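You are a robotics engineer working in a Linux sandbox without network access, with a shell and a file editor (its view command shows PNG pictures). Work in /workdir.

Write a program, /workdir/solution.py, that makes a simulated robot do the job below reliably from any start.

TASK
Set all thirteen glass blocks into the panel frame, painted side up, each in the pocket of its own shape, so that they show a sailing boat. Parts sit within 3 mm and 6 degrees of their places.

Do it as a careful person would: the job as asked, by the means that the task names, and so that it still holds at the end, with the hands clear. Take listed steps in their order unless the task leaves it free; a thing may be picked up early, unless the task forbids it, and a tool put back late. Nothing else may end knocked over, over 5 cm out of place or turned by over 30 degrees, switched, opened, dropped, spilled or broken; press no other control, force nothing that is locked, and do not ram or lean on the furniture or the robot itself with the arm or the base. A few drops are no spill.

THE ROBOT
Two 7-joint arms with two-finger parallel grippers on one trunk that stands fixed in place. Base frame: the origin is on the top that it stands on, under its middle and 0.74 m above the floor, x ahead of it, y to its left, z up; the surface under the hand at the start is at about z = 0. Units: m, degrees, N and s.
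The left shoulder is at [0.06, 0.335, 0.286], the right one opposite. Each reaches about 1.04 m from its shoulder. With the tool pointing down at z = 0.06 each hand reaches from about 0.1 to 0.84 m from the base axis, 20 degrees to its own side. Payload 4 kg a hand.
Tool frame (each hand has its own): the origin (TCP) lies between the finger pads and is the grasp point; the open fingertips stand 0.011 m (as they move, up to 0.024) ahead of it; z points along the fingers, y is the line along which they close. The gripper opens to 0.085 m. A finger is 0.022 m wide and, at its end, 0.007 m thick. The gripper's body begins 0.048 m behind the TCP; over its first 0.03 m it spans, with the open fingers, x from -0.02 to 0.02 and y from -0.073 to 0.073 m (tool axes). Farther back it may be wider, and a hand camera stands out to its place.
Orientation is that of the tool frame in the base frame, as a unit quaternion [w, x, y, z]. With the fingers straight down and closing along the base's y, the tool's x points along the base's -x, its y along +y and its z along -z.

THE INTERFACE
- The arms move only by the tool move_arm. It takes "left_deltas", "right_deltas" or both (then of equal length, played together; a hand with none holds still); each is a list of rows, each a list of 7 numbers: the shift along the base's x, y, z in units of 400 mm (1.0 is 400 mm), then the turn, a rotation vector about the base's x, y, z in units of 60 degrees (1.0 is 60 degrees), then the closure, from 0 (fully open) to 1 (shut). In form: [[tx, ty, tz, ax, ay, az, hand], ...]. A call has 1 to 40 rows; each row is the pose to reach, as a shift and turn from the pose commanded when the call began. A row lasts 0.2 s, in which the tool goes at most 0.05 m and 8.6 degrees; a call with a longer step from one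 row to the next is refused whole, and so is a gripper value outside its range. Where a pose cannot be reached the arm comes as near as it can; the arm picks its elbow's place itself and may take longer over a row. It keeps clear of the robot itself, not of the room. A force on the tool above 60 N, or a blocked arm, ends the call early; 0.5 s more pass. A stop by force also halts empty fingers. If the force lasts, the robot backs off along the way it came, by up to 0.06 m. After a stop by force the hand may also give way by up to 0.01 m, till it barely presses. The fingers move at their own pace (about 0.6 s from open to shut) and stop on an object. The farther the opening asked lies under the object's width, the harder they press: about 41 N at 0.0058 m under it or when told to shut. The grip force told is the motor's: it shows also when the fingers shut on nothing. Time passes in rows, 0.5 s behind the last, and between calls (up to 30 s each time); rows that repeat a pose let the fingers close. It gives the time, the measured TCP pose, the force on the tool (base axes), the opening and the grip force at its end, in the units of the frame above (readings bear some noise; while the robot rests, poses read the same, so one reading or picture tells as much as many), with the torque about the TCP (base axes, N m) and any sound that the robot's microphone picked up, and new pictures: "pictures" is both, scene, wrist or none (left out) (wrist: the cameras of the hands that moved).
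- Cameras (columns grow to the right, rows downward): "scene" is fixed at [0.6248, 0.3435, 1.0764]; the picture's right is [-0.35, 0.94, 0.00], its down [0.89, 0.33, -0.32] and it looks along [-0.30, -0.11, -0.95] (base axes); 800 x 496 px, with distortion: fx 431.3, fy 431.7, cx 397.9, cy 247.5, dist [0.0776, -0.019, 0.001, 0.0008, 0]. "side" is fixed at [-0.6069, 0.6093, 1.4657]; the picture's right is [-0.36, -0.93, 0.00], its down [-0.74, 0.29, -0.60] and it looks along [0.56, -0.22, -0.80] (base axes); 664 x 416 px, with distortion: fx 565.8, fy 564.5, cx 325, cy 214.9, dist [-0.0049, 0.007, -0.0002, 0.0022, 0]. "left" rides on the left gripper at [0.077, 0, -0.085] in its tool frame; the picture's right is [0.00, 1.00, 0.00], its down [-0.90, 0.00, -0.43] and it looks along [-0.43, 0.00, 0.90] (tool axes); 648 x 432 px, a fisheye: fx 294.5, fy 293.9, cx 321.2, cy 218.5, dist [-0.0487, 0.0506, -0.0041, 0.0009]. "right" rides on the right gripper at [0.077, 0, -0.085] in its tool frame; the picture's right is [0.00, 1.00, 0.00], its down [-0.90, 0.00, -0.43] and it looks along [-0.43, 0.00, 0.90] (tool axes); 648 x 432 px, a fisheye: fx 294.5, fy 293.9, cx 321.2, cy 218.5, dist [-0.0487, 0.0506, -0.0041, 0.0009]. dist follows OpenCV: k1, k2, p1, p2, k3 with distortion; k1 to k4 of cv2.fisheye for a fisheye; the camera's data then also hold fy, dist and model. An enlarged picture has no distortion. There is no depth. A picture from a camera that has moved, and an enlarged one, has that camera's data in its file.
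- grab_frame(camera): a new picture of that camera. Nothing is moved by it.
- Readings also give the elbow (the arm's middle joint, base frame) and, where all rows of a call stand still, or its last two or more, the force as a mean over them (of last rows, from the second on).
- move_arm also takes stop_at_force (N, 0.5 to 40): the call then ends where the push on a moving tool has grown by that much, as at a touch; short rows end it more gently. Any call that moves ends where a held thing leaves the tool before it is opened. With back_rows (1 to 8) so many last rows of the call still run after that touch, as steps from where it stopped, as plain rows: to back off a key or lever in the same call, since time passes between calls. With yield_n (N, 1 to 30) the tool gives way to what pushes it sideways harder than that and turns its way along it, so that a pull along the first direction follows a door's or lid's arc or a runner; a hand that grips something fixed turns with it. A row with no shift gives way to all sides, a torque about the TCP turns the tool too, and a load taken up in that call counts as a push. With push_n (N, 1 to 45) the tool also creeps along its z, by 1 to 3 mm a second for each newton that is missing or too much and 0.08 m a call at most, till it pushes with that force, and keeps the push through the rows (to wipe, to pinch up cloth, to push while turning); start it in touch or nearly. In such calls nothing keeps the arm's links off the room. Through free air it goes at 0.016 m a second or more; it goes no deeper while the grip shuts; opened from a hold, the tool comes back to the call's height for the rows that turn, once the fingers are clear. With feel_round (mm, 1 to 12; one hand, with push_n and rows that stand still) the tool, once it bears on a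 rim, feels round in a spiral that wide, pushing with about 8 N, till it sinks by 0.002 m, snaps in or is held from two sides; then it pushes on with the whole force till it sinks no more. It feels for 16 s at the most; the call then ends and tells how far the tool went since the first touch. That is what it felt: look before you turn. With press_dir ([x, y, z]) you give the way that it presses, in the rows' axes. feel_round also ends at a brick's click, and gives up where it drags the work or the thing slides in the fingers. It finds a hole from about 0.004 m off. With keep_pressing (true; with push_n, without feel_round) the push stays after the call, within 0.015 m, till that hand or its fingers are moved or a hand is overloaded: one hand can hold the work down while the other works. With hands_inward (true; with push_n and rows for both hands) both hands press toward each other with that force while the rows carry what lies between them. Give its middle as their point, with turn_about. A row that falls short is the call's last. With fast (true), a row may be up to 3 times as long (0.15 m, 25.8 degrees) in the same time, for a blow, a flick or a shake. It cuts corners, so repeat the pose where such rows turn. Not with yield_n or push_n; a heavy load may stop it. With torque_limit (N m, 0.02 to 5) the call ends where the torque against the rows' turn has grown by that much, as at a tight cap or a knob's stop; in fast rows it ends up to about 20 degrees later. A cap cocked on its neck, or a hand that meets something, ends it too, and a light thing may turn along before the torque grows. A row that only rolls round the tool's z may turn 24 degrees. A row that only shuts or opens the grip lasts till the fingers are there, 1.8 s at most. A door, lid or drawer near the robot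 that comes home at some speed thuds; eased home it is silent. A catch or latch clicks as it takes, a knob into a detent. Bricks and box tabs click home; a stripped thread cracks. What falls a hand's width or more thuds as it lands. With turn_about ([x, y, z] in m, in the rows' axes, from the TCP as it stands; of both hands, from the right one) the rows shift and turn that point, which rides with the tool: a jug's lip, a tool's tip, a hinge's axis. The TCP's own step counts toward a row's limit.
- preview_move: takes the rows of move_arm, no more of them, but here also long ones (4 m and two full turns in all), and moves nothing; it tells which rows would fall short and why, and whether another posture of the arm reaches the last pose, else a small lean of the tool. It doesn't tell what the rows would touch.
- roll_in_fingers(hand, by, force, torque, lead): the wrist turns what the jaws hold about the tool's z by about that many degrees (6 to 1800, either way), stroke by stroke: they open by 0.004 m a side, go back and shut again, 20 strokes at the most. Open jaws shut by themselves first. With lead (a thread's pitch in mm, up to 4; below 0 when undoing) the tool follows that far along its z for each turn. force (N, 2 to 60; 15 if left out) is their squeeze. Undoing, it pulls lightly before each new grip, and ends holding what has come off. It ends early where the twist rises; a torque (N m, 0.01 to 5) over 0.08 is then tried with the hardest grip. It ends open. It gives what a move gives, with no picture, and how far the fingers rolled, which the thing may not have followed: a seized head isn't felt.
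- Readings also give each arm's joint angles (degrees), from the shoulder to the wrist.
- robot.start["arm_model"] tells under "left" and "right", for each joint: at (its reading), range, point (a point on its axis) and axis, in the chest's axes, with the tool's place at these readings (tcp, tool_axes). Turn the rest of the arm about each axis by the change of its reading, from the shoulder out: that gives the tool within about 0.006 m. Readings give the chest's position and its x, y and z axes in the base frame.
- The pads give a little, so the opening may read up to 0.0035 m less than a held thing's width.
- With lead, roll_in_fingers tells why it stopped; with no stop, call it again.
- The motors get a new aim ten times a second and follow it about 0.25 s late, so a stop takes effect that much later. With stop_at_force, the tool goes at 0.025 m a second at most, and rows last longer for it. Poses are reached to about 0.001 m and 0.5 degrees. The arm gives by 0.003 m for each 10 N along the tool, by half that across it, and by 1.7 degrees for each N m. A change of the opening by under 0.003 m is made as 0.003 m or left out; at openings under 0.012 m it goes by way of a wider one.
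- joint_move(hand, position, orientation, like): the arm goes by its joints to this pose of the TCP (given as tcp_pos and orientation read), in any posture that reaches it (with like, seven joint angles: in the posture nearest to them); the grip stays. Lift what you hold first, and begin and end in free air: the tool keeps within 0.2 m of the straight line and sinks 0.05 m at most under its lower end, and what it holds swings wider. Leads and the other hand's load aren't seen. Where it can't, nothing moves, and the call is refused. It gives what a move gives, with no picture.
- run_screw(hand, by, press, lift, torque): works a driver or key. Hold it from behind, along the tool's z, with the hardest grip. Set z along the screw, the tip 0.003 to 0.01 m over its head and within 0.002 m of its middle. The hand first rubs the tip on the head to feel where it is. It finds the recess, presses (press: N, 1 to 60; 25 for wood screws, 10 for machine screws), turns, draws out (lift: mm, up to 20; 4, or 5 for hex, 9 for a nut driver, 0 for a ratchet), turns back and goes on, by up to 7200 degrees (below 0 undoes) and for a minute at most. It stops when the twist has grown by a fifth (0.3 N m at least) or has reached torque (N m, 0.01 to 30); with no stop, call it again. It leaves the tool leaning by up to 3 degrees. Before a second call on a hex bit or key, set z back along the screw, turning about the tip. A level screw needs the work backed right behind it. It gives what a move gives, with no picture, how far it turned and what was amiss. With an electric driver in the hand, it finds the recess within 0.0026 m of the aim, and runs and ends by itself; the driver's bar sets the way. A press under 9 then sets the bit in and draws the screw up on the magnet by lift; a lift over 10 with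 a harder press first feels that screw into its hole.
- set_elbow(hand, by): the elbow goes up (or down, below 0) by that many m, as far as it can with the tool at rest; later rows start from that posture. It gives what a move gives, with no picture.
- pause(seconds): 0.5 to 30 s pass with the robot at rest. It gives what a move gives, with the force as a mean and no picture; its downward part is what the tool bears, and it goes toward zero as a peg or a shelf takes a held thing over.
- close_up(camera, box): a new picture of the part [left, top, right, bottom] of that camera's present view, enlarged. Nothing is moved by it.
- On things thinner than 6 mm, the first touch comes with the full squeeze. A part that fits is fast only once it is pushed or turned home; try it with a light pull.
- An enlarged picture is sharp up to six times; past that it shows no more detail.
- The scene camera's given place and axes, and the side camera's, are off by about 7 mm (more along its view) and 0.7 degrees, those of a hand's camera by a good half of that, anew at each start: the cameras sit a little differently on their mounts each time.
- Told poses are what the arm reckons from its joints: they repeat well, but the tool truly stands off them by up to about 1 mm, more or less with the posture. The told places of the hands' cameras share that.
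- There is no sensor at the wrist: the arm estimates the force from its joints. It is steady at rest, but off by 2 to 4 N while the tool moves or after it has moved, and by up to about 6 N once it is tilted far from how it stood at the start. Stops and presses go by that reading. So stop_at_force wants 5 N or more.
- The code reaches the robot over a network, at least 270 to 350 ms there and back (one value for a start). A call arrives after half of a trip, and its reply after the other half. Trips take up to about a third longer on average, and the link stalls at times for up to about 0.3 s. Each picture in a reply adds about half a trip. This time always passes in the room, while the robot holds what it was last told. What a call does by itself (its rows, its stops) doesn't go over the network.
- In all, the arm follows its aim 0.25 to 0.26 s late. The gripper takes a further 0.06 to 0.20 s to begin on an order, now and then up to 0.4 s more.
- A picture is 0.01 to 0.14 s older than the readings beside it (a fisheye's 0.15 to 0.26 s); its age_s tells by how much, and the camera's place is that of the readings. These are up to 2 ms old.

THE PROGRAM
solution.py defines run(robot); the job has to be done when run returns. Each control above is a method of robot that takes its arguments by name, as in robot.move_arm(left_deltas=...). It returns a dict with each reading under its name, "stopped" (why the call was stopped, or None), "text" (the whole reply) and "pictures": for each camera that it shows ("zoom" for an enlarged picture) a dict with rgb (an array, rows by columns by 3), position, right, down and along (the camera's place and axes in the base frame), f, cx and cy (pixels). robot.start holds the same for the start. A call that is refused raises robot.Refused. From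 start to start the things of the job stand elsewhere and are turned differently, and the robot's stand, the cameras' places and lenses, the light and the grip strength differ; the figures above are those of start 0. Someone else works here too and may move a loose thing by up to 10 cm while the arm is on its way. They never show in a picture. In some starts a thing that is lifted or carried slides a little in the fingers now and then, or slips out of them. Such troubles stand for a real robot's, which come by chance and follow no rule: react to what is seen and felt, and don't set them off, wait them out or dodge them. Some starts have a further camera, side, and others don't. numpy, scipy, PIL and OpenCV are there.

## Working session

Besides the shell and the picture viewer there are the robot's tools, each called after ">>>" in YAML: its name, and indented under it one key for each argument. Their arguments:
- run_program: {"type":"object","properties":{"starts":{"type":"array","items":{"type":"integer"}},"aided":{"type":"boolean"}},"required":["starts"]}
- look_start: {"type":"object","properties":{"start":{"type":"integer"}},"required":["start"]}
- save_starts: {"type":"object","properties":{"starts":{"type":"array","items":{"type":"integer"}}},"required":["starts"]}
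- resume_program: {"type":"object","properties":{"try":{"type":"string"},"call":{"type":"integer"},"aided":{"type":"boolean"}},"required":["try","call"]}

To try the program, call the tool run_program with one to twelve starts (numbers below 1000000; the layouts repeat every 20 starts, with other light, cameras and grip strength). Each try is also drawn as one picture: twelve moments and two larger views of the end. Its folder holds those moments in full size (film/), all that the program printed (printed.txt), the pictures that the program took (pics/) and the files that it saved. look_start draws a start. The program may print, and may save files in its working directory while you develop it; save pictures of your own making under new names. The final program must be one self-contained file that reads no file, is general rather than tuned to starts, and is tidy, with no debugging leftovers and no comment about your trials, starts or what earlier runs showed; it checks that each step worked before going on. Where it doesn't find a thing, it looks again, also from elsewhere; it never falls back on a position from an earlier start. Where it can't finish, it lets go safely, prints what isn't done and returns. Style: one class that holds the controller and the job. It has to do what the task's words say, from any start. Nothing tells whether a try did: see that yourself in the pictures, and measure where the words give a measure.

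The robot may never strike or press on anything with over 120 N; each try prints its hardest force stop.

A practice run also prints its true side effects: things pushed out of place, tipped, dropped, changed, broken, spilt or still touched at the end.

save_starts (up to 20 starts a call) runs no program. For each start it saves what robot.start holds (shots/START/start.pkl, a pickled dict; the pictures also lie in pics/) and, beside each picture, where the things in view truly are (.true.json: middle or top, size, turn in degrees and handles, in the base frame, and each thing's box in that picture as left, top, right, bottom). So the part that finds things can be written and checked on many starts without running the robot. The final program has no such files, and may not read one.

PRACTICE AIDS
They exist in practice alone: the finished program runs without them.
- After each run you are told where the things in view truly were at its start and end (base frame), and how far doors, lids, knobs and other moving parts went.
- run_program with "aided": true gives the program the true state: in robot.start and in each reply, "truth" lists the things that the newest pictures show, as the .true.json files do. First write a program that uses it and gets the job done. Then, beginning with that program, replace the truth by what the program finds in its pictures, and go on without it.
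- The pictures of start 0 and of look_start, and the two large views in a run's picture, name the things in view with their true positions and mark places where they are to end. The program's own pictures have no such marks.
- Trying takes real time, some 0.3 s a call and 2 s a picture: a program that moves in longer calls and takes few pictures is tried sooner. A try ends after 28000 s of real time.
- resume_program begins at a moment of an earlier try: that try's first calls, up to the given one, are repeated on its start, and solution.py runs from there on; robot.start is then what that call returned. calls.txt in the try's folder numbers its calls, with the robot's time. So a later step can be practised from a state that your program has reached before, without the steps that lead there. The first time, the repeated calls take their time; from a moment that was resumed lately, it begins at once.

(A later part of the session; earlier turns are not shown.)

```bash
cd /workdir/dev; cat p5*.py p6*.py
```

```text
# ----------------------------------------------------------------------------- the robot's shape

FULL_OPENING = 0.085
# Balls (x, y, z, radius) that enclose the trunk, in the base frame.
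TRUNK_BALLS = np.array(
    [(0, 0, 0.02, 0.056), (0, 0, 0.065, 0.036), (-0.075, 0, 0.097, 0.04)]
    + [(x, y, 0.097, 0.014) for x in np.arange(0.062, -0.05, -0.016) for y in (-0.015, 0.015)]
    + [(0.02 - 0.31 * z, 0, z, 0.03) for z in np.arange(0.13, 0.85, 0.04)])
HEAD_BALL = (-0.17, 0, 0.93, 0.13)
# Balls that enclose the shut hand in the tool frame, and the share of the opening that each moves along y.
HAND_BALLS = np.array(
    [(0, 0, z, 0.041, 0) for z in (-0.26, -0.22, -0.18, -0.145, -0.118)]
    + [(0.08, 0, -0.098, 0.022, 0), (0, 0, -0.085, 0.032, 0), (0, 0, -0.05, 0.028, 0)]
    + [(x, side * y, z, radius, side * share) for x, y, z, radius, share in (
        (0.052, 0.026, -0.155, 0.028, 0), (-0.04, 0.018, -0.1, 0.028, 0), (0, 0.05, -0.078, 0.021, 0),
        (0, 0.034, -0.05, 0.019, 0.22), (0, 0.016, -0.024, 0.018, 0.47), (0, 0.006, 0.004, 0.014, 0.5))
       for side in (-1, 1)])
# Balls along the arm: the joint whose point starts the link, the fraction of the way, the radius.
ARM_BALLS = ([(1, part, 0.054) for part in (0.25, 0.42, 0.59, 0.76)] + [(3, 0, 0.064)]
             + [(3, part, 0.048) for part in (0.3, 0.5, 0.7)] + [(3, 1, 0.052)])
UPPER_ARM, FOREARM, HAND, FINGERS = slice(0, 5), slice(5, 9), slice(9, None), -2
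BALL_RADII = np.r_[[ball[2] for ball in ARM_BALLS], HAND_BALLS[:, 3]]
POINTING_DOWN = pose(turn=(0, np.pi, 0))


def closure_for(opening):
    return float(np.clip(1 - opening / FULL_OPENING, 0, 1))


def tip_length(opening):
    """How far the fingertips stand ahead of the TCP."""
    return np.interp(opening, (0.015, 0.029, 0.045, 0.06, 0.073, 0.085),
                     (0.024, 0.0235, 0.0217, 0.019, 0.0157, 0.011))


def hand_bodies(opening):
    """The corners of convex bodies that cover the gripper, in the tool frame."""
    tip, half = tip_length(opening), opening / 2
    finger = [(half - 0.001, tip), (half + 0.014, tip), (half + 0.014, tip - 0.04), (half - 0.001, tip - 0.04)]
    link = [(half - 0.002, tip - 0.036), (half + 0.032, tip - 0.036), (0.066, -0.09), (0.005, -0.075)]
    palm = [(0, -0.046), (0.04, -0.05), (0.04, -0.08), (0, -0.08)]
    return [np.array([(x, side * y, z) for y, z in section for x in (-width, width)])
            for section, width in ((finger, 0.0115), (link, 0.02), (palm, 0.022)) for side in (-1, 1)]


def make_chain(model, chest):
    """An arm's joints in the base frame, with all of them at zero (the arm then stands straight up)."""
    points, axes = apply(chest, model["point"]), np.array(model["axis"]) @ chest[:3, :3].T
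    tool = pose(model["tcp"])
    tool[:3, :3] = Rotation.from_matrix(np.array(model["tool_axes"]).T).as_matrix()
    tool = chest @ tool
    for joint, angle in enumerate(np.radians(model["at"])):
        axes[joint] /= np.linalg.norm(axes[joint])
        back = pose(points[joint]) @ pose(turn=-angle * axes[joint]) @ pose(-points[joint])
        points, tool = np.vstack([points[:joint], apply(back, points[joint:])]), back @ tool
        axes[joint:] = axes[joint:] @ back[:3, :3].T
    cross = np.cross(np.eye(3)[None], axes[:, None])
    column = [(*points[0, :2], z, 0.05) for z in np.arange(0.02, points[1, 2] - 0.03, 0.04)]
    limits = np.radians(model["range"])
    limits[3, 0] = np.radians(8)  # a straight elbow cannot be steered
    return SimpleNamespace(
        points=points, axes=axes, tool=tool, cross=cross, square=cross @ cross, limits=limits,
        signs=np.sign(axes.sum(1)), shoulder=np.r_[points[0, :2], points[1, 2]],
        column=np.array(column + [(*points[0, :2], points[1, 2], 0.064)]))


def forward(chain, joints):
    """Joint points, joint axes and tool poses for an array of postures."""
    turn, point = np.eye(3), np.broadcast_to(chain.points[0], joints.shape[:-1] + (3,))
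    steps = np.diff(np.vstack([chain.points, chain.tool[:3, 3]]), axis=0)
    sines, cosines = np.sin(joints)[..., None, None], np.cos(joints)[..., None, None]
    points, axes = [], []
    for joint in range(7):
        turn = turn @ (np.eye(3) + sines[..., joint, :, :] * chain.cross[joint]
                       + (1 - cosines[..., joint, :, :]) * chain.square[joint])
        points.append(point)
        axes.append(turn @ chain.axes[joint])
        point = point + turn @ steps[joint]
    tools = np.zeros(joints.shape[:-1] + (4, 4))
    tools[..., :3, :3], tools[..., :3, 3], tools[..., 3, 3] = turn @ chain.tool[:3, :3], point, 1
    return np.stack(points, -2), np.stack(axes, -2), tools


def step_towards(chain, joints, targets):
    """The least change of joints towards tool poses, as the arm makes it, and how far off they were."""
    points, axes, tools = forward(chain, joints)
    miss = np.concatenate([targets[:, :3, 3] - tools[:, :3, 3],
                           np.cross(tools[:, :3, :3], targets[:, :3, :3], axis=1).sum(2) / 2], 1)
    slopes = np.concatenate([np.cross(axes, tools[:, None, :3, 3] - points), axes], 2)
    step = slopes @ np.linalg.solve(slopes.swapaxes(1, 2) @ slopes + 1e-5 * np.eye(6), miss[..., None])
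    return joints + np.clip(step[..., 0], -0.6, 0.6), np.linalg.norm(miss, axis=1)


def solve_postures(chain, tools, swivels):
    """Postures for tool poses, with the elbow swung from its highest place: the poses' numbers and the joints."""
    index, swivel, side = (grid.ravel() for grid in np.meshgrid(np.arange(len(tools)), swivels, (1, -1)))
    tools = np.asarray(tools)[index]
    upper, fore = np.diff(chain.points[1::2, 2])
    line = tools[:, :3, 3] - (chain.tool[2, 3] - chain.points[5, 2]) * tools[:, :3, 2] - chain.shoulder
    span = np.linalg.norm(line, axis=1)[:, None]
    along = line / span
    level = np.cross((0, 0, 1), along)
    level /= np.linalg.norm(level, axis=1)[:, None]
    cosine = np.clip((upper ** 2 + span ** 2 - fore ** 2) / (2 * upper * span), -1, 0.999)
    arm = cosine * along + np.sqrt(1 - cosine ** 2) * (
        np.cos(swivel)[:, None] * np.cross(along, level) + np.sin(swivel)[:, None] * level)
    first = np.column_stack([np.arctan2(side * arm[:, 1], side * arm[:, 0]), side * np.arccos(arm[:, 2])])
    shoulder = Rotation.from_euler("ZY", first)
    x, y, z = shoulder.inv().apply(line - upper * arm).T
    second = np.column_stack([np.arctan2(y, x), np.arctan2(np.hypot(x, y), z)])
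    wrist = (shoulder * Rotation.from_euler("ZY", second)).inv().as_matrix() @ tools[:, :3, :3] @ chain.tool[:3, :3].T
    third = np.column_stack([np.arctan2(wrist[:, 1, 2], wrist[:, 0, 2]), np.arccos(np.clip(wrist[:, 2, 2], -1, 1)),
                             np.arctan2(wrist[:, 2, 1], -wrist[:, 2, 0])])
    bent_back = np.abs(third[:, 0]) > 2.2
    third[bent_back] = wrap(third[bent_back] * (1, -1, 1) + (np.pi, 0, np.pi))
    joints = np.hstack([first, second, third]) * chain.signs
    for _ in range(4):
        joints, miss = step_towards(chain, joints, tools)
    joints = wrap(joints)
    keep = (miss < 1e-3) & (np.abs(joints[:, 2]) < 2.0)
    return index[keep], joints[keep]


def follow(chain, joints, paths):
    """The postures in which the arm runs through paths of tool poses, and whether it can."""
    postures, able = [], np.ones(len(joints), bool)
    for targets in np.swapaxes(paths, 0, 1):
        before = joints
        for _ in range(3):
            joints, miss = step_towards(chain, joints, targets)
        able &= (miss < 0.005) & (np.abs(joints - before).max(1) < 0.7)
        postures.append(joints)
    return np.stack(postures, 1), able


def ball_centres(chain, joints, opening=FULL_OPENING):
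    points, _, tools = forward(chain, joints)
    arm = [points[..., joint, :] * (1 - part) + points[..., joint + 2, :] * part for joint, part, _ in ARM_BALLS]
    hand = HAND_BALLS[:, :3] + HAND_BALLS[:, 4:] * (0, opening, 0)
    hand = hand @ tools[..., :3, :3].swapaxes(-1, -2) + tools[..., None, :3, 3]
    return np.concatenate([np.stack(arm, -2), hand], -2).astype(np.float32)


def arm_balls(chain, joints):
    """The balls of an arm's moving links in one or several postures."""
    centres = ball_centres(chain, joints)
    return np.concatenate([centres, np.broadcast_to(BALL_RADII[:, None], centres.shape[:-1] + (1,))], -1).reshape(-1, 4)


def ball_gap(centres, radii, others):
    """The least gap between each set of balls and some other balls."""
    others = others.astype(np.float32)
    square = (centres ** 2).sum(-1)[..., None] - 2 * centres @ others[:, :3].T + (others[:, :3] ** 2).sum(1)
    return ((np.sqrt(np.maximum(square, 0)) - others[:, 3]).min(-1) - radii).min(-1)


def hide_balls(view, balls):
    local = apply(inverse(view.pose), balls[:, :3])
    distance = np.linalg.norm(local, axis=1)
    for centre, radius, far, ahead in zip(to_pixels(view.lens, local), balls[:, 3], distance, local[:, 2]):
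        if ahead > 0.3 * far and np.abs(centre).max() < 4000:
            size = 1.1 * view.lens.focus[0] * radius / (far if view.lens.fisheye else ahead)
            cv2.circle(view.open, (int(centre[0]), int(centre[1])), int(min(size, 2000)) + 2, 0, -1)


def table_outline(views, balls):
    """The convex outline of the wooden top and of some balls. Beyond it there may be walls or furniture."""
    low, high, step = np.array([-0.5, -1.1]), np.array([1.3, 1.3]), 0.006
    votes = 0
    for view in views:
        top = top_view(view, low, high, 0, step)
        colours = cv2.blur(tones(top.log) - view.wood, (3, 3))
        wood = (np.abs(colours[..., 1]) < 0.13) & (np.abs(colours[..., 2]) < 0.05) & (colours[..., 0] > -0.6)
        fineness = view.lens.focus[0] * view.pose[2, 3] / ((top.grid - view.pose[:3, 3]) ** 2).sum(-1)
        votes = votes + np.where(wood, 1, -1) * top.seen * fineness * (fineness > 110)
    wood = cv2.morphologyEx((votes > 0).astype(np.uint8), cv2.MORPH_OPEN, np.ones((9, 9), np.uint8))
    for ball in balls:
        cv2.circle(wood, np.round((ball[:2] - low) / step).astype(int).tolist(), round(ball[3] / step), 1, -1)
    return low + cv2.approxPolyDP(cv2.convexHull(cv2.findNonZero(wood)), 1.0, True)[:, 0] * step

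# ----------------------------------------------------------------------------- planning

HOVER = 0.08  # how far above a grip the hand waits and looks
CARRY_HEIGHT = BLOCK_HEIGHT + 0.044  # of a carried block's top
RIM = FRAME_TOP - POCKET_FLOOR + 0.003  # a block this far above its seat is clear of the pocket
GRIP_GAP, RELEASE_GAP = 0.014, 0.005  # openings over a block's width
SQUEEZED = 0.013  # the opening asked for while a block is held
DEEPEST_FALL = 0.0042  # a block is let go at most this far above its pocket's floor
LEAST_GAP, EASY_GAP = 0.008, 0.04
RELAY_COST = 2.0  # of setting a block down on the way, on the scale of the other costs
# Heights that the arm's balls keep above. At a block, the hand's true corners are checked as well.
TRAVEL_FLOOR, GRIP_FLOOR = 0.07, -0.012
PITCHES = range(-16, 57, 8)  # degrees; beyond these the camera sees a held block too flatly
STEEPEST_LEAN = np.radians(62)  # of the hand, where it grips or lets go
# The tilts in which a block may be set down, best first: flat, so that it falls flat, standing, upside down.
REST_TILTS = np.radians([0, 40, 90, 180])
SWIVELS = np.radians([0, -18, 18, -38, 38])
JOINT_WEIGHTS = np.array([1, 1, 1, 1, 0.6, 0.6, 0.25])
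# Joints 2 to 6 of postures that keep an arm close to its own foot.
FOLDS = np.radians([(-10, 0, 120, 0, 70), (0, 0, 85, 0, 95), (-20, 0, 60, 0, 95), (-15, 0, 30, 0, 20)])


def clearance(chain, joints, room, floor=0.0, opening=FULL_OPENING):
    """How far an arm keeps from the room, from itself and (0.1 m a radian) from its joints' ends."""
    centres = ball_centres(chain, joints, opening)
    normals = inward_normals(room.outline)
    inside = centres[..., :2] @ normals.T - (normals * room.outline).sum(1) - BALL_RADII[:, None]
    inside[..., UPPER_ARM, normals[:, 0] > 0.3] += 0.1  # the elbow may lean over the table's near edge
    folded = np.linalg.norm(centres[..., HAND, None, :] - centres[..., None, UPPER_ARM, :], axis=-1)
    return np.min([
        ball_gap(centres, BALL_RADII, room.balls),
        ball_gap(centres[..., FOREARM.start:, :], BALL_RADII[FOREARM.start:], chain.column),
        inside.min((-1, -2)),
        (folded - BALL_RADII[HAND, None] - BALL_RADII[UPPER_ARM]).min((-1, -2)),
        (centres[..., 2] - BALL_RADII)[..., :FINGERS].min(-1) - floor,
        0.1 * np.minimum(joints - chain.limits[:, 0], chain.limits[:, 1] - joints).min(-1)], 0)


def effort(joints, others):
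    return np.linalg.norm((joints - others) * JOINT_WEIGHTS, axis=-1)


def tightness(gap):
    return np.where(gap > LEAST_GAP, np.maximum(EASY_GAP - gap, 0) ** 2 / (0.02 * np.maximum(gap, LEAST_GAP)), np.inf)


def posture_cost(joints, now):
    """Prefers an elbow that stands high, in a posture near the present one."""
    return 0.15 * effort(joints, now) + 0.25 * joints[:, 2] ** 2 + 0.1 * joints[:, 4] ** 2


def between(corners, steps):
    """Evenly spaced postures along the lines through each set of corner postures."""
    parts = np.arange(steps)[:, None] / steps
    lines = corners[..., :-1, None, :] * (1 - parts) + corners[..., 1:, None, :] * parts
    return np.concatenate([lines.reshape(*corners.shape[:-2], -1, 7), corners[..., -1:, :]], -2)


def find_way(chain, start, goal, room):
    """The corner postures of a free way from one posture to another, or None."""
    ends = clearance(chain, np.array([start, goal]), room, TRAVEL_FLOOR)
    needed = np.interp(np.linspace(0, 1, 43), (0, 0.2, 0.8, 1), np.minimum((ends[0], 1, 1, ends[1]), 0.03)) - 0.006
    random = np.random.default_rng(0)
    for count, spread in ((1, 0), (40, 0.05), (80, 0.2), (150, 0.45), (300, 0.8)):
        ways = start + np.linspace(0, 1, 4)[:, None] * (goal - start) + np.zeros((count, 1, 1))
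        if spread:
            vias = start + np.sort(random.random((count, 2, 1)), 1) * (goal - start)
            fold = FOLDS[random.integers(len(FOLDS), size=(count, 1))]
            vias[..., 1:6] += random.random((count, 1, 1)) * min(1, 8 * spread) * (fold - vias[..., 1:6])
            ways[:, 1:3] = vias + spread * random.normal(size=(count, 2, 7)) * (1, 0.5, 1, 0.5, 1, 0.5, 1)
        free = (clearance(chain, between(ways, 14), room, TRAVEL_FLOOR) > needed).all(1)
        if free.any():
            best = ways[free][effort(ways[free, 1:], ways[free, :-1]).sum(1).argmin()]
            return best if spread else best[::3]
    return None


def hand_points(width, opening):
    """The hand's lowest corners in the tool frame, holding a block and opened around it."""
    corners = ((0.011, 0.001, 0), (0.011, 0.007, 0), (0.0075, 0.0135, 0.0065), (0.011, 0.007, 0.012),
               (0.018, 0.03, 0.036))
    fingers = [(x * half, side * (gap / 2 + y), tip_length(width) - back) for half, y, back in corners
               for gap in (width, opening) for side in (-1, 1) for x in (-1, 0, 1)]
    body = [(x, side * y, z) for side in (-1, 1) for x, y, z in (
        (0.02, 0.056, -0.04), (-0.02, 0.056, -0.04), (0, 0.068, -0.066), (0.095, 0.015, -0.083), (-0.06, 0.03, -0.083))]
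    return np.array(fingers + body)


def headroom(tools, points, bodies, margin):
    """How far points that ride with tool poses stay above the table and above the footprints of bodies on it."""
    points = points @ tools[..., :3, :3].swapaxes(-1, -2) + tools[..., None, :3, 3]
    floor = np.zeros(points.shape[:-1])
    for polygon, top in bodies:
        floor = np.maximum(floor, (depth_inside(polygon, points) > -margin) * top)
    return (points[..., 2] - floor).min(-1)


def has_room(place, grip, spare, bodies, margin):
    """Whether the hand, opened by some spare width, can stand at a block without touching anything."""
    tool = place @ grip.pose
    return (tilt_of(tool @ POINTING_DOWN) < STEEPEST_LEAN
            and headroom(tool, hand_points(grip.width, grip.width + spare), bodies, margin) > 0.001)


def fall_for(shape, tool, bodies):
    """How far above a tool pose in a pocket a block has to be let go, for the fingers to touch nothing."""
    return 0.001 - min(0, headroom(tool, hand_points(shape.width, shape.width + RELEASE_GAP), bodies, 0.001))


def upright_holds(shape, skews):
    """Holds from above a block's paint: on its parallel sides, or askew, so that it turns into the fingers.

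    A hold's `top` lies where the hand's axis meets the block, with y along the line on which the fingers close.
    """
    short = min(shape.body[:2], shape.body[2:], key=lambda side: np.ptp(side[:, 0]))
    middle = np.array([short[:, 0].mean() / 2, 0])
    holds = []
    for skew in np.radians(skews):
        x, y = turned(outline(shape.body - middle, 0.001, 0)[0], -skew).T
        holds.append(SimpleNamespace(
            top=flat_pose(*middle, 0, skew), span=2 * np.abs(y[np.abs(x) < 0.014]).max(), cost=3 * abs(skew)))
    return holds


def tumbled_holds(shape, source):
    """Holds from above a block in any attitude: on its parallel sides, or on its top and bottom."""
    middle, holds = BLOCK_MIDDLE[:3, 3], []
    distances = ((shape.corners - middle) @ shape.normals.T).max(0)
    for across, span in zip(np.eye(3)[1:], (shape.width, BLOCK_HEIGHT)):
        up = source[2, :3] * (1 - across)
        if np.linalg.norm(up) > np.cos(STEEPEST_LEAN):
            up /= np.linalg.norm(up)
            top = pose(middle + up / (shape.normals @ up / distances).max())
            top[:3, :3] = np.column_stack([np.cross(across, up), across, up])
            holds.append(SimpleNamespace(top=top, span=span, cost=0.2))
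    return holds


def grips_of(shape, holds, pitches, rolls=(0,)):
    """Kinds of grip on a block, each in several depths. A grip has the tool's pose in the block's frame."""
    kinds = []
    for (number, hold), flip, pitch, roll in itertools.product(
            enumerate(holds), (0, np.pi), np.radians(pitches), np.radians(rolls)):
        lean = (pose(turn=(0, 0, flip)) @ pose(turn=(roll, pitch, 0)) @ POINTING_DOWN
                @ pose((0, 0, -tip_length(min(hold.span, shape.width)))))
        width = hold.span + BLOCK_HEIGHT * abs(roll) / 2
        cost = hold.cost + max(2.5 * pitch, -4 * pitch) + 8 * abs(roll)
        kinds.append([
            SimpleNamespace(pose=hold.top @ pose((0, 0, -depth)) @ lean, width=width, spare=spare,
                            kind=(number, flip, pitch, roll), cost=cost + 60 * (0.012 - depth) + 80 * (GRIP_GAP - spare))
            for depth in (0.012, 0.009, 0.0075, 0.0055) for spare in (GRIP_GAP, 0.007)
            if depth > 0.003 + hold.span * abs(roll) / 2 and width + spare < FULL_OPENING])
    return kinds


def rests_of(shape, tilt):
    """The poses over the table's origin in which a block is tilted so far about one of its lower edges."""
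    rests = [pose(turn=tilt * np.cross((0, 0, 1), normal)) for normal in shape.normals[:4 if 0 < tilt < np.pi else 1]]
    return [raised(rest, -lowest(rest, shape.corners)) for rest in rests]


def route(source, way):
    """The poses of a block that is carried from above one pose to above the goal of a way."""
    bottom = max(CARRY_HEIGHT - BLOCK_HEIGHT, lowest(source, way.corners) + 0.025)
    line, change = way.goal[:2, 3] - source[:2, 3], way.goal @ inverse(source)
    aside = way.bulge * line[::-1] * (1, -1) / max(np.linalg.norm(line), 0.1)
    turn = way.turn + wrap(yaw_of(change) - way.turn)
    lean = turn_of(pose(turn=(0, 0, -turn)) @ change)
    poses = []
    for part in np.linspace(0, 1, 19):
        arch = part * (1 - part)
        place = pose(turn=(0, 0, (part - way.lag * arch) * turn)) @ pose(turn=min(1, 3 * part) * lean) @ source
        place[:2, 3] = source[:2, 3] + (part + way.lag * arch) * line + 4 * arch * aside
        poses.append(raised(place, bottom - lowest(place, way.corners)))
    return poses


def ways_to(shape, source, goals, winding=False):
    """Ways to turn a block towards each goal: on a straight line, or also on bent ones."""
    ways = []
    for goal in goals:
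        short = yaw_of(goal @ inverse(source))
        for turn in (short, short - 2 * np.pi * np.sign(short)):
            for bulge, lag in itertools.product((0, -0.1, 0.1), (0, -1, 1)) if winding else [(0, 0)]:
                if abs(turn) < 5.3:
                    ways.append(SimpleNamespace(goal=goal, turn=turn, bulge=bulge, lag=lag, corners=shape.corners,
                                                relay=False, cost=0.08 * abs(turn) + 2 * abs(bulge) + 0.1 * abs(lag)))
    return ways


def backed(tools, height):
    """Tool poses drawn back to a height: up past a pocket's rim and then along their lean, never across the fingers."""
    shift = (0, 0, height) - 1.1 * max(height - RIM, 0) * tools[..., :3, 2] * (1, 1, 0)
    across, level = tools[..., :3, 1], tools[..., :3, 1] * (1, 1, 0)
    result = tools.copy()
    result[..., :3, 3] += shift - level * ((shift * across).sum(-1) / np.maximum((level ** 2).sum(-1), 0.2))[..., None]
    return result


def stations(source, way, grips):
    """The tool's poses for each grip pose: gripping, hovering, lifting, carrying, lowering and leaving."""
    lift = CARRY_HEIGHT - SEATED_TOP
    stops = ([(source, 0), (source, HOVER), (source, RIM)] + [(raised(each, -lift), lift) for each in route(source, way)]
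             + [(way.goal, RIM), (way.goal, 0), (way.goal, HOVER)])
    return np.stack([backed(place @ grips, height) for place, height in stops], -3)


def best_carry(arm, room, source, grips, ways):
    """The cheapest grip, posture and way in which an arm can carry a block, or None."""
    opening = max(grip.width + grip.spare for grip in grips)
    index, joints = solve_postures(arm.chain, [source @ grip.pose for grip in grips], SWIVELS)
    cost = np.array([grips[i].cost for i in index]) + posture_cost(joints, arm.joints)
    at_source = cost + tightness(clearance(arm.chain, joints, room, GRIP_FLOOR, opening))
    starts = [i for i in np.argsort(at_source)[:40] if np.isfinite(at_source[i])]
    if not starts:
        return None
    way, start = np.array(list(itertools.product(range(len(ways)), starts))).T
    held = np.array([grips[i].pose for i in index[starts]])
    postures, able = follow(arm.chain, joints[start], np.concatenate([stations(source, each, held) for each in ways]))
    able &= ((postures > arm.chain.limits[:, 0]) & (postures < arm.chain.limits[:, 1])).all((1, 2))
    if not able.any():
        return None
    start, way, postures = start[able], way[able], postures[able]
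    gap = clearance(arm.chain, postures, room, GRIP_FLOOR, opening).min(1)
    cost = cost[start] + tightness(gap) + [ways[i].cost for i in way] + 0.25 * postures[:, -2, 2] ** 2
    best = cost.argmin()
    if np.isinf(cost[best]):
        return None
    return SimpleNamespace(arm=arm, source=source, grip=grips[index[start[best]]], way=ways[way[best]],
                           postures=postures[best], gap=gap[best], cost=cost[best])


def rows_through(start, poses, closure):
    """Rows for move_arm that lead through poses, as shifts and turns from a start."""
    rows, last = [], np.zeros(3)
    for target in poses:
        turn = turn_of(target @ inverse(start))
        other = turn * (1 - 2 * np.pi / max(np.linalg.norm(turn), 1e-6))
        last = min(turn, other, key=lambda each: np.linalg.norm(each - last))
        rows.append([*((target[:3, 3] - start[:3, 3]) / 0.4).tolist(), *(last / np.radians(60)).tolist(), closure])
    return rows


def in_steps(start, poses):
    """Fills in a line of poses, so that each step fits into one row."""
    steps = []
    for before, after in zip([start, *poses], poses):
        shift, turn = after[:3, 3] - before[:3, 3], turn_of(inverse(before) @ after)
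        count = 1 + int(max(np.linalg.norm(shift) / 0.03, np.linalg.norm(turn) / np.radians(7.5)))
        steps += [shifted(before @ pose(turn=turn * part), shift * part) for part in np.arange(1, count + 1) / count]
    return steps
```

```bash
cd /workdir/dev; sed -n 1,330p p7*.py
```

```text
# ----------------------------------------------------------------------------- the job

# Rows without filled neighbours leave more room for the fingers, so every other row comes first.
ORDER = sorted(SHAPES, key=lambda name: (0, 2, 3, 1).index(SHAPES[name].row))
MOST_TRIES = 10
TOUCH_FORCE = 8


class Glazier:
    """The controller of both arms and their cameras, and the job that they do."""

    def __init__(self, robot):
        self.robot = robot
        start = robot.start
        chest = pose(start["chest position"])
        chest[:3, :3] = Rotation.from_matrix(np.transpose(start["chest axes"])).as_matrix()
        self.arms = [SimpleNamespace(name=name, chain=make_chain(start["arm_model"][name], chest), closure=0.0)
                     for name in ("left", "right")]
        self.read(start)
        for arm in self.arms:
            arm.mount = inverse(arm.tool) @ told_pose(start["pictures"][arm.name])
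        self.cameras = {name: SimpleNamespace(lens=lens_of(picture), correction=np.eye(4), wood=None)
                        for name, picture in start["pictures"].items()}
        self.fixed_cameras = [name for name in self.cameras if name not in ("left", "right")]
        self.table = None  # the outline of the table
        self.frame = None  # the pose of the frame
        self.places = {}  # the poses of the loose blocks, as far as they are known
        self.seated = []  # the blocks that were seen in their pockets
        self.mirages = []  # names and poses of blocks that turned out not to be there
        self.setbacks = {name: [] for name in SHAPES}  # the kinds of grip that came to nothing
        self.tries = dict.fromkeys(SHAPES, 0)

    # ------------------------------------------------------------------------- moving

    def read(self, reply):
        for arm in self.arms:
            arm.tool = pose(reply[f"{arm.name}_tcp_pos"])
            arm.tool[:3, :3] = Rotation.from_quat(np.roll(reply[f"{arm.name}_orientation"], -1)).as_matrix()
            arm.joints = np.radians(reply[f"{arm.name}_joint angles"])
            arm.opening = reply[f"{arm.name}_width"]

    def other(self, arm):
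        return self.arms[arm is self.arms[0]]

    def room_for(self, arm, with_other_arm=False):
        other = self.other(arm)
        balls = [TRUNK_BALLS, [HEAD_BALL], other.chain.column]
        if with_other_arm:
            balls.append(arm_balls(other.chain, other.joints))
        return SimpleNamespace(outline=self.table, balls=np.vstack(balls))

    def play(self, arm, rows, **options):
        """Has an arm play some rows. Tells if it was neither refused nor stopped."""
        try:
            reply = self.robot.move_arm(**{f"{arm.name}_deltas": rows}, **options)
        except self.robot.Refused:
            return False
        self.read(reply)
        return not reply["stopped"]

    def move(self, arm, poses, opening=None, feeling=False):
        """Moves the tool through poses, if need be slowly and only until it touches. Tells if it arrived."""
        if opening is not None:
            arm.closure = closure_for(opening)
        steps, options = in_steps(arm.tool, poses) + poses[-1:], {"stop_at_force": TOUCH_FORCE} if feeling else {}
        for first in range(0, len(steps), 36):
            part = steps[first:first + 36]
            if not (self.play(arm, rows_through(arm.tool, part, arm.closure), **options)
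                    and is_near(arm.tool, part[-1], 0.004, 2.5)):
                return False
        return True

    def set_opening(self, arm, opening):
        arm.closure = closure_for(opening)
        self.play(arm, [[0, 0, 0, 0, 0, 0, arm.closure]] * 3)

    def rise(self, arm, by=HOVER):
        """Draws the tool back and up, slowly at first."""
        self.move(arm, [backed(arm.tool, height) for height in (0.004, RIM, by)])

    def in_reach(self, arm, poses):
        """Whether the robot itself holds that the tool can run through these poses."""
        orders = {f"{arm.name}_deltas": rows_through(arm.tool, poses, arm.closure)}
        try:
            return "fall short" not in self.robot.preview_move(**orders)["text"]
        except self.robot.Refused:
            return False

    def is_free(self, arm, poses):
        """Whether the arm stays clear of the room and of the other arm on its way through tool poses."""
        postures, able = follow(arm.chain, arm.joints[None], np.array([in_steps(arm.tool, poses)]))
        return able[0] and clearance(arm.chain, postures, self.room_for(arm, True), opening=arm.opening).min() > 0.003

    def swing(self, arm, way):
        """Leads an arm by its joints along a way, in pieces short enough that it cannot stray."""
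        for start, end in zip(way, way[1:]):
            for joints in np.linspace(start, end, 2 + int(effort(start, end) / 0.9))[1:]:
                tool = forward(arm.chain, joints)[2]
                try:
                    self.read(self.robot.joint_move(
                        hand=arm.name, position=tool[:3, 3].tolist(), like=np.degrees(joints).tolist(),
                        orientation=np.roll(Rotation.from_matrix(tool[:3, :3]).as_quat(), 1).tolist()))
                except self.robot.Refused:
                    return False
                if np.ptp(ball_centres(arm.chain, np.array([joints, arm.joints])), axis=0).max() > 0.04:
                    return False
        return True

    def stand_back(self, arm, balls):
        """Folds an arm away if it stands close to the space that some balls fill."""
        if ball_gap(ball_centres(arm.chain, arm.joints), BALL_RADII, balls) > EASY_GAP:
            return True
        rests = np.array([(heading, *fold, np.clip(arm.joints[6], -2.5, 2.5))
                          for heading in np.radians(np.arange(-150, 151, 15)) for fold in FOLDS])
        gap = ball_gap(ball_centres(arm.chain, rests), BALL_RADII, balls)
        cost = (tightness(np.minimum(gap, clearance(arm.chain, rests, self.room_for(arm), TRAVEL_FLOOR)))
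                + 0.3 * effort(rests, arm.joints) - 4 * np.minimum(gap, 0.25))
        for best in np.argsort(cost)[:min(4, np.isfinite(cost).sum())]:
            way = find_way(arm.chain, arm.joints, rests[best], self.room_for(arm, with_other_arm=True))
            if way is not None and self.swing(arm, way):
                return True
        return False

    def travel(self, arm, goal, onward=()):
        """Brings an empty hand's arm into a posture, with room for the postures that are to follow."""
        way = find_way(arm.chain, arm.joints, goal, self.room_for(arm))
        if way is None:
            return False
        swept = arm_balls(arm.chain, np.vstack([between(way, 14), *onward]))
        return self.stand_back(self.other(arm), swept) and self.swing(arm, way)

    def look_at(self, arms, point, distance, unlike=()):
        """Points one arm's camera at a point, if it can from another side than some headings. Returns that arm."""
        stands = np.array(list(itertools.product(np.radians(np.arange(0, 360, 30)), (0, 0.25, -0.35), (1, 1.4))))
        heading, pitch, farther = stands.T
        cost = np.abs(pitch) + 2 * farther + sum(2 * np.maximum(np.cos(heading - each) - 0.1, 0) for each in unlike)
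        options = []
        for arm in arms:
            tools = np.array([pose(turn=(0, 0, yaw)) @ pose(turn=(0, tilt, 0)) @ POINTING_DOWN
                              for yaw, tilt, _ in stands])
            cameras = tools @ arm.mount
            tools[:, :3, 3] = point - cameras[:, :3, 3] - distance * farther[:, None] * cameras[:, :3, 2]
            index, joints = solve_postures(arm.chain, tools, SWIVELS[:3])
            gap = clearance(arm.chain, joints, self.room_for(arm), TRAVEL_FLOOR)
            total = cost[index] + posture_cost(joints, arm.joints) + tightness(gap - 0.01)
            options += [(total[i], arm, joints[i], heading[index[i]]) for i in np.flatnonzero(np.isfinite(total))]
        for _, arm, joints, chosen in sorted(options, key=lambda option: option[0])[:5]:
            if self.travel(arm, joints):
                if arm.closure > 0:
                    self.set_opening(arm, FULL_OPENING)
                arm.heading = chosen
                return arm
        return None

    # ------------------------------------------------------------------------- seeing

    def view_of(self, name, picture, wide=True):
        """A camera's picture as a view in which the robot itself is left out."""
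        camera = self.cameras[name]
        view = make_view(picture, camera.correction)
        for arm in self.arms:
            if arm.name == name:
                for body in hand_bodies(arm.opening):
                    hide(view, apply(arm.tool, body))
            elif wide:
                hide_balls(view, arm_balls(arm.chain, arm.joints))
        if wide:
            hide_balls(view, np.vstack([TRUNK_BALLS, *(arm.chain.column for arm in self.arms)]))
        wood = wood_tone(view) if wide or camera.wood is None else None
        view.wood = camera.wood = camera.wood if wood is None else wood
        return view

    def wide_views(self, names):
        views = [self.view_of(name, self.robot.grab_frame(camera=name)["pictures"][name]) for name in names]
        return [view for view in views if view.wood is not None]

    def zoom(self, arm, points):
        """An enlarged view of some points through a hand's camera."""
        camera = self.cameras[arm.name]
        pixels = to_pixels(camera.lens, apply(inverse(arm.tool @ arm.mount @ camera.correction), points))
        low = np.clip(pixels.min(0), (70, 0), camera.lens.size - (180, 110))
        high = np.clip(pixels.max(0), low + 110, camera.lens.size - (70, 0))
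        reply = self.robot.close_up(camera=arm.name, box=np.r_[low, high].astype(int).tolist())
        return self.view_of(arm.name, reply["pictures"]["zoom"], wide=False)

    def table_points(self, spacing, margin):
        """A grid of points on the table that an arm can reach."""
        axes = [np.arange(low, high, spacing) for low, high in zip(self.table.min(0) + margin, self.table.max(0))]
        points = np.array(list(itertools.product(*axes)))
        reach = np.min([np.linalg.norm(points - arm.chain.shoulder[:2], axis=1) for arm in self.arms], 0)
        return points[(depth_inside(self.table, points) > margin - 0.001) & (reach < 0.85)]

    def sweep(self, near):
        """Yields wide views: first of the fixed cameras, then from over ever farther parts of the table."""
        yield self.wide_views(self.fixed_cameras)
        for point in sorted(self.table_points(0.24, 0.1), key=lambda point: np.linalg.norm(point - near[:2])):
            arm = self.look_at(self.arms, np.r_[point, 0], 0.33)
            if arm is not None:
                yield self.wide_views([arm.name, "scene"])

    def find_frame(self, views):
        """Finds the frame anywhere on the table in wide views."""
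        middle, radius = (self.table.min(0) + self.table.max(0)) / 2, np.ptp(self.table, axis=0) / 2 - 0.16
        for view in sorted(views, key=lambda view: view.pose[2, 3]):
            fit = spot_frame(view, middle, radius, np.radians(np.arange(0, 360, 4)), self.seated)
            if is_firm(fit) and fit.count > 300 - 20 * len(self.seated):
                self.frame = levelled(fit.pose, FRAME_TOP)
                return True
        return False

    def track_frame(self, view):
        """Measures the frame anew in a close view. Tells if it is still about where it was."""
        start, spread = levelled(self.frame, FRAME_TOP), (0.003, 0.003, 0.0003, 0.0015, 0.0015, 0.02)
        near, far = (fit_frame(view, start, spread, reach, self.seated) for reach in (0.002, 0.005))
        fit = near if is_firm(near) and near.count > 0.9 * far.count else far
        if is_firm(fit):
            self.frame = fit.pose
        return is_firm(fit)

    def calibrate(self, arm):
        """Finds how a hand's camera sits on its mount, from three views of the frame."""
        sights, headings = [], []
        for aim in ring(np.zeros(3), 0.045)[[0, 4, 8, 2, 6, 10, 1]]:
            if self.look_at([arm], apply(self.frame, aim), 0.26, headings[-2:]) is None:
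                continue
            headings.append(arm.heading)
            view = self.zoom(arm, apply(self.frame, at_height(inset(FRAME_OUTLINE, -0.02), 0)))
            fit = fit_frame(view, self.frame, (0.01, 0.01, 0.005, 0.015, 0.015, 0.04), 0.012)
            if not is_firm(fit):
                self.find_frame(self.wide_views([arm.name]))
                continue
            self.frame = levelled(fit.pose, FRAME_TOP)
            sights.append((view.told, inverse(view.pose) @ fit.pose))
            if len(sights) >= 3:
                correction, frame, miss = solve_mount(sights[-3:], self.frame)
                if miss < 4:
                    self.cameras[arm.name].correction, self.frame = correction, frame
                    return

    def get_bearings(self):
        """Finds the table, the frame and the blocks, and corrects the cameras on the frame."""
        views = {name: self.view_of(name, picture) for name, picture in self.robot.start["pictures"].items()}
        views = {name: view for name, view in views.items() if view.wood is not None}
        robot = np.vstack([balls for arm in self.arms for balls in (arm.chain.column, arm_balls(arm.chain, arm.joints))])
        self.table = table_outline(views.values(), robot)
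        if not (self.find_frame(views.values()) or any(map(self.find_frame, self.sweep(self.table.mean(0))))):
            return False
        for arm in self.arms:
            self.calibrate(arm)
        for name, view in views.items():
            camera = self.cameras[name]
            if name in self.fixed_cameras:
                fit = spot_frame(view, self.frame[:3, 3], 0.03, yaw_of(self.frame) + np.radians([-2, 0, 2]))
                if is_firm(fit) and is_near(fit.pose, self.frame, 0.035, 3):
                    camera.correction = inverse(view.told) @ self.frame @ inverse(fit.pose) @ view.pose
            view.pose = view.told @ camera.correction
        self.table = table_outline(views.values(), robot)
        self.survey(views.values())
        return True

    def survey(self, views):
        """Notes rough places for the blocks that are missing, from wide views."""
        names = [name for name in SHAPES if name not in self.seated and name not in self.places]
        sightings = []
        for view in map(copy_of, views):
            hide(view, apply(self.frame, prism(FRAME_OUTLINE, -FRAME_TOP, 0.014 if self.seated else 0)), margin=1)
            sightings += search_blocks(view, names, self.table.min(0), self.table.max(0))
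        self.places.update(share_out([
            each for each in sightings
            if depth_inside(self.table, each.pose[:2, 3]) > 0.02 and not self.is_mirage(each.name, each.pose)
            and all(apart(each.pose, place) > 0.028 for place in self.places.values())], names))

    def is_mirage(self, name, place):
        """Whether a block has been looked for in vain at a place more than once."""
        return sum(name == other and apart(place, where) < 0.02 for other, where in self.mirages) > 1

    def note(self, name, place):
        """Keeps the exact pose of a block, or counts it as seated."""
        self.places = {other: where for other, where in self.places.items()
                       if other != name and not is_near(where @ BLOCK_MIDDLE, place @ BLOCK_MIDDLE, 0.02, 181)}
        if self.sits(name, place):
            self.seated.append(name)
        elif is_near(place, levelled(place, BLOCK_HEIGHT), 0.0025, 4):
            self.places[name] = levelled(place, BLOCK_HEIGHT)
        else:
            self.places[name] = place

    def on_frame(self, name, place):
        """Whether a block reaches over the frame."""
        edge = at_height(outline(SHAPES[name].body, 0.005, 0)[0], -BLOCK_HEIGHT / 2)
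        return depth_inside(FRAME_OUTLINE, apply(inverse(self.frame) @ place, edge)).max() > 0.003

    def spot(self, view, name, guess, radius):
        """The exact pose of a block that lies level as guessed, or flat on the table nearby, or None.

        Other blocks that are seen flat on the table are noted, where no tumbled one is known to lie.
        """
        place = fit_resting(view, SHAPES[name], guess) if is_level(guess) else None
        if place is None and view.wood is not None:
            loose = [other for other in SHAPES if other not in self.seated]
            tumbled = [where for other, where in self.places.items() if other != name and not is_level(where)]
            for each in search_blocks(view, loose, guess[:2, 3] - radius, guess[:2, 3] + radius):
                exact = fit_resting(view, SHAPES[each.name], each.pose)
                if exact is None or self.on_frame(each.name, exact) or any(apart(exact, at) < 0.03 for at in tumbled):
                    continue
                if each.name == name:
                    place = exact
                else:
                    self.note(each.name, exact)
        return place

    def look_for(self, name, guess, radius=0.14):
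        """Looks for a block round the pose that it last had, from several sides."""
        self.places.pop(name, None)
        views, headings, sightings, place = [], [], [], None
        while place is None and len(views) < 3 and (arm := self.look_at(self.arms, guess[:3, 3], 0.26, headings)):
            headings.append(arm.heading)
            view, frame = self.zoom(arm, ring(guess[:3, 3], radius)), self.frame
            if self.track_frame(view) and views:
                view.pose, self.frame = frame @ inverse(self.frame) @ view.pose, frame
            views.append(view)
            if (seen := self.spot(view, name, guess, radius)) is not None:
                place = next((seen for before in sightings if is_near(before, seen, 0.0025, 3)), None)
                sightings.append(seen)
        if place is None and len(views) > 1:
            place = fit_tumbled(views, SHAPES[name], guess[:3, 3], radius, list(self.known_places().values()))
        if place is None and sightings:
            place = sightings[-1]
        if place is None:
```

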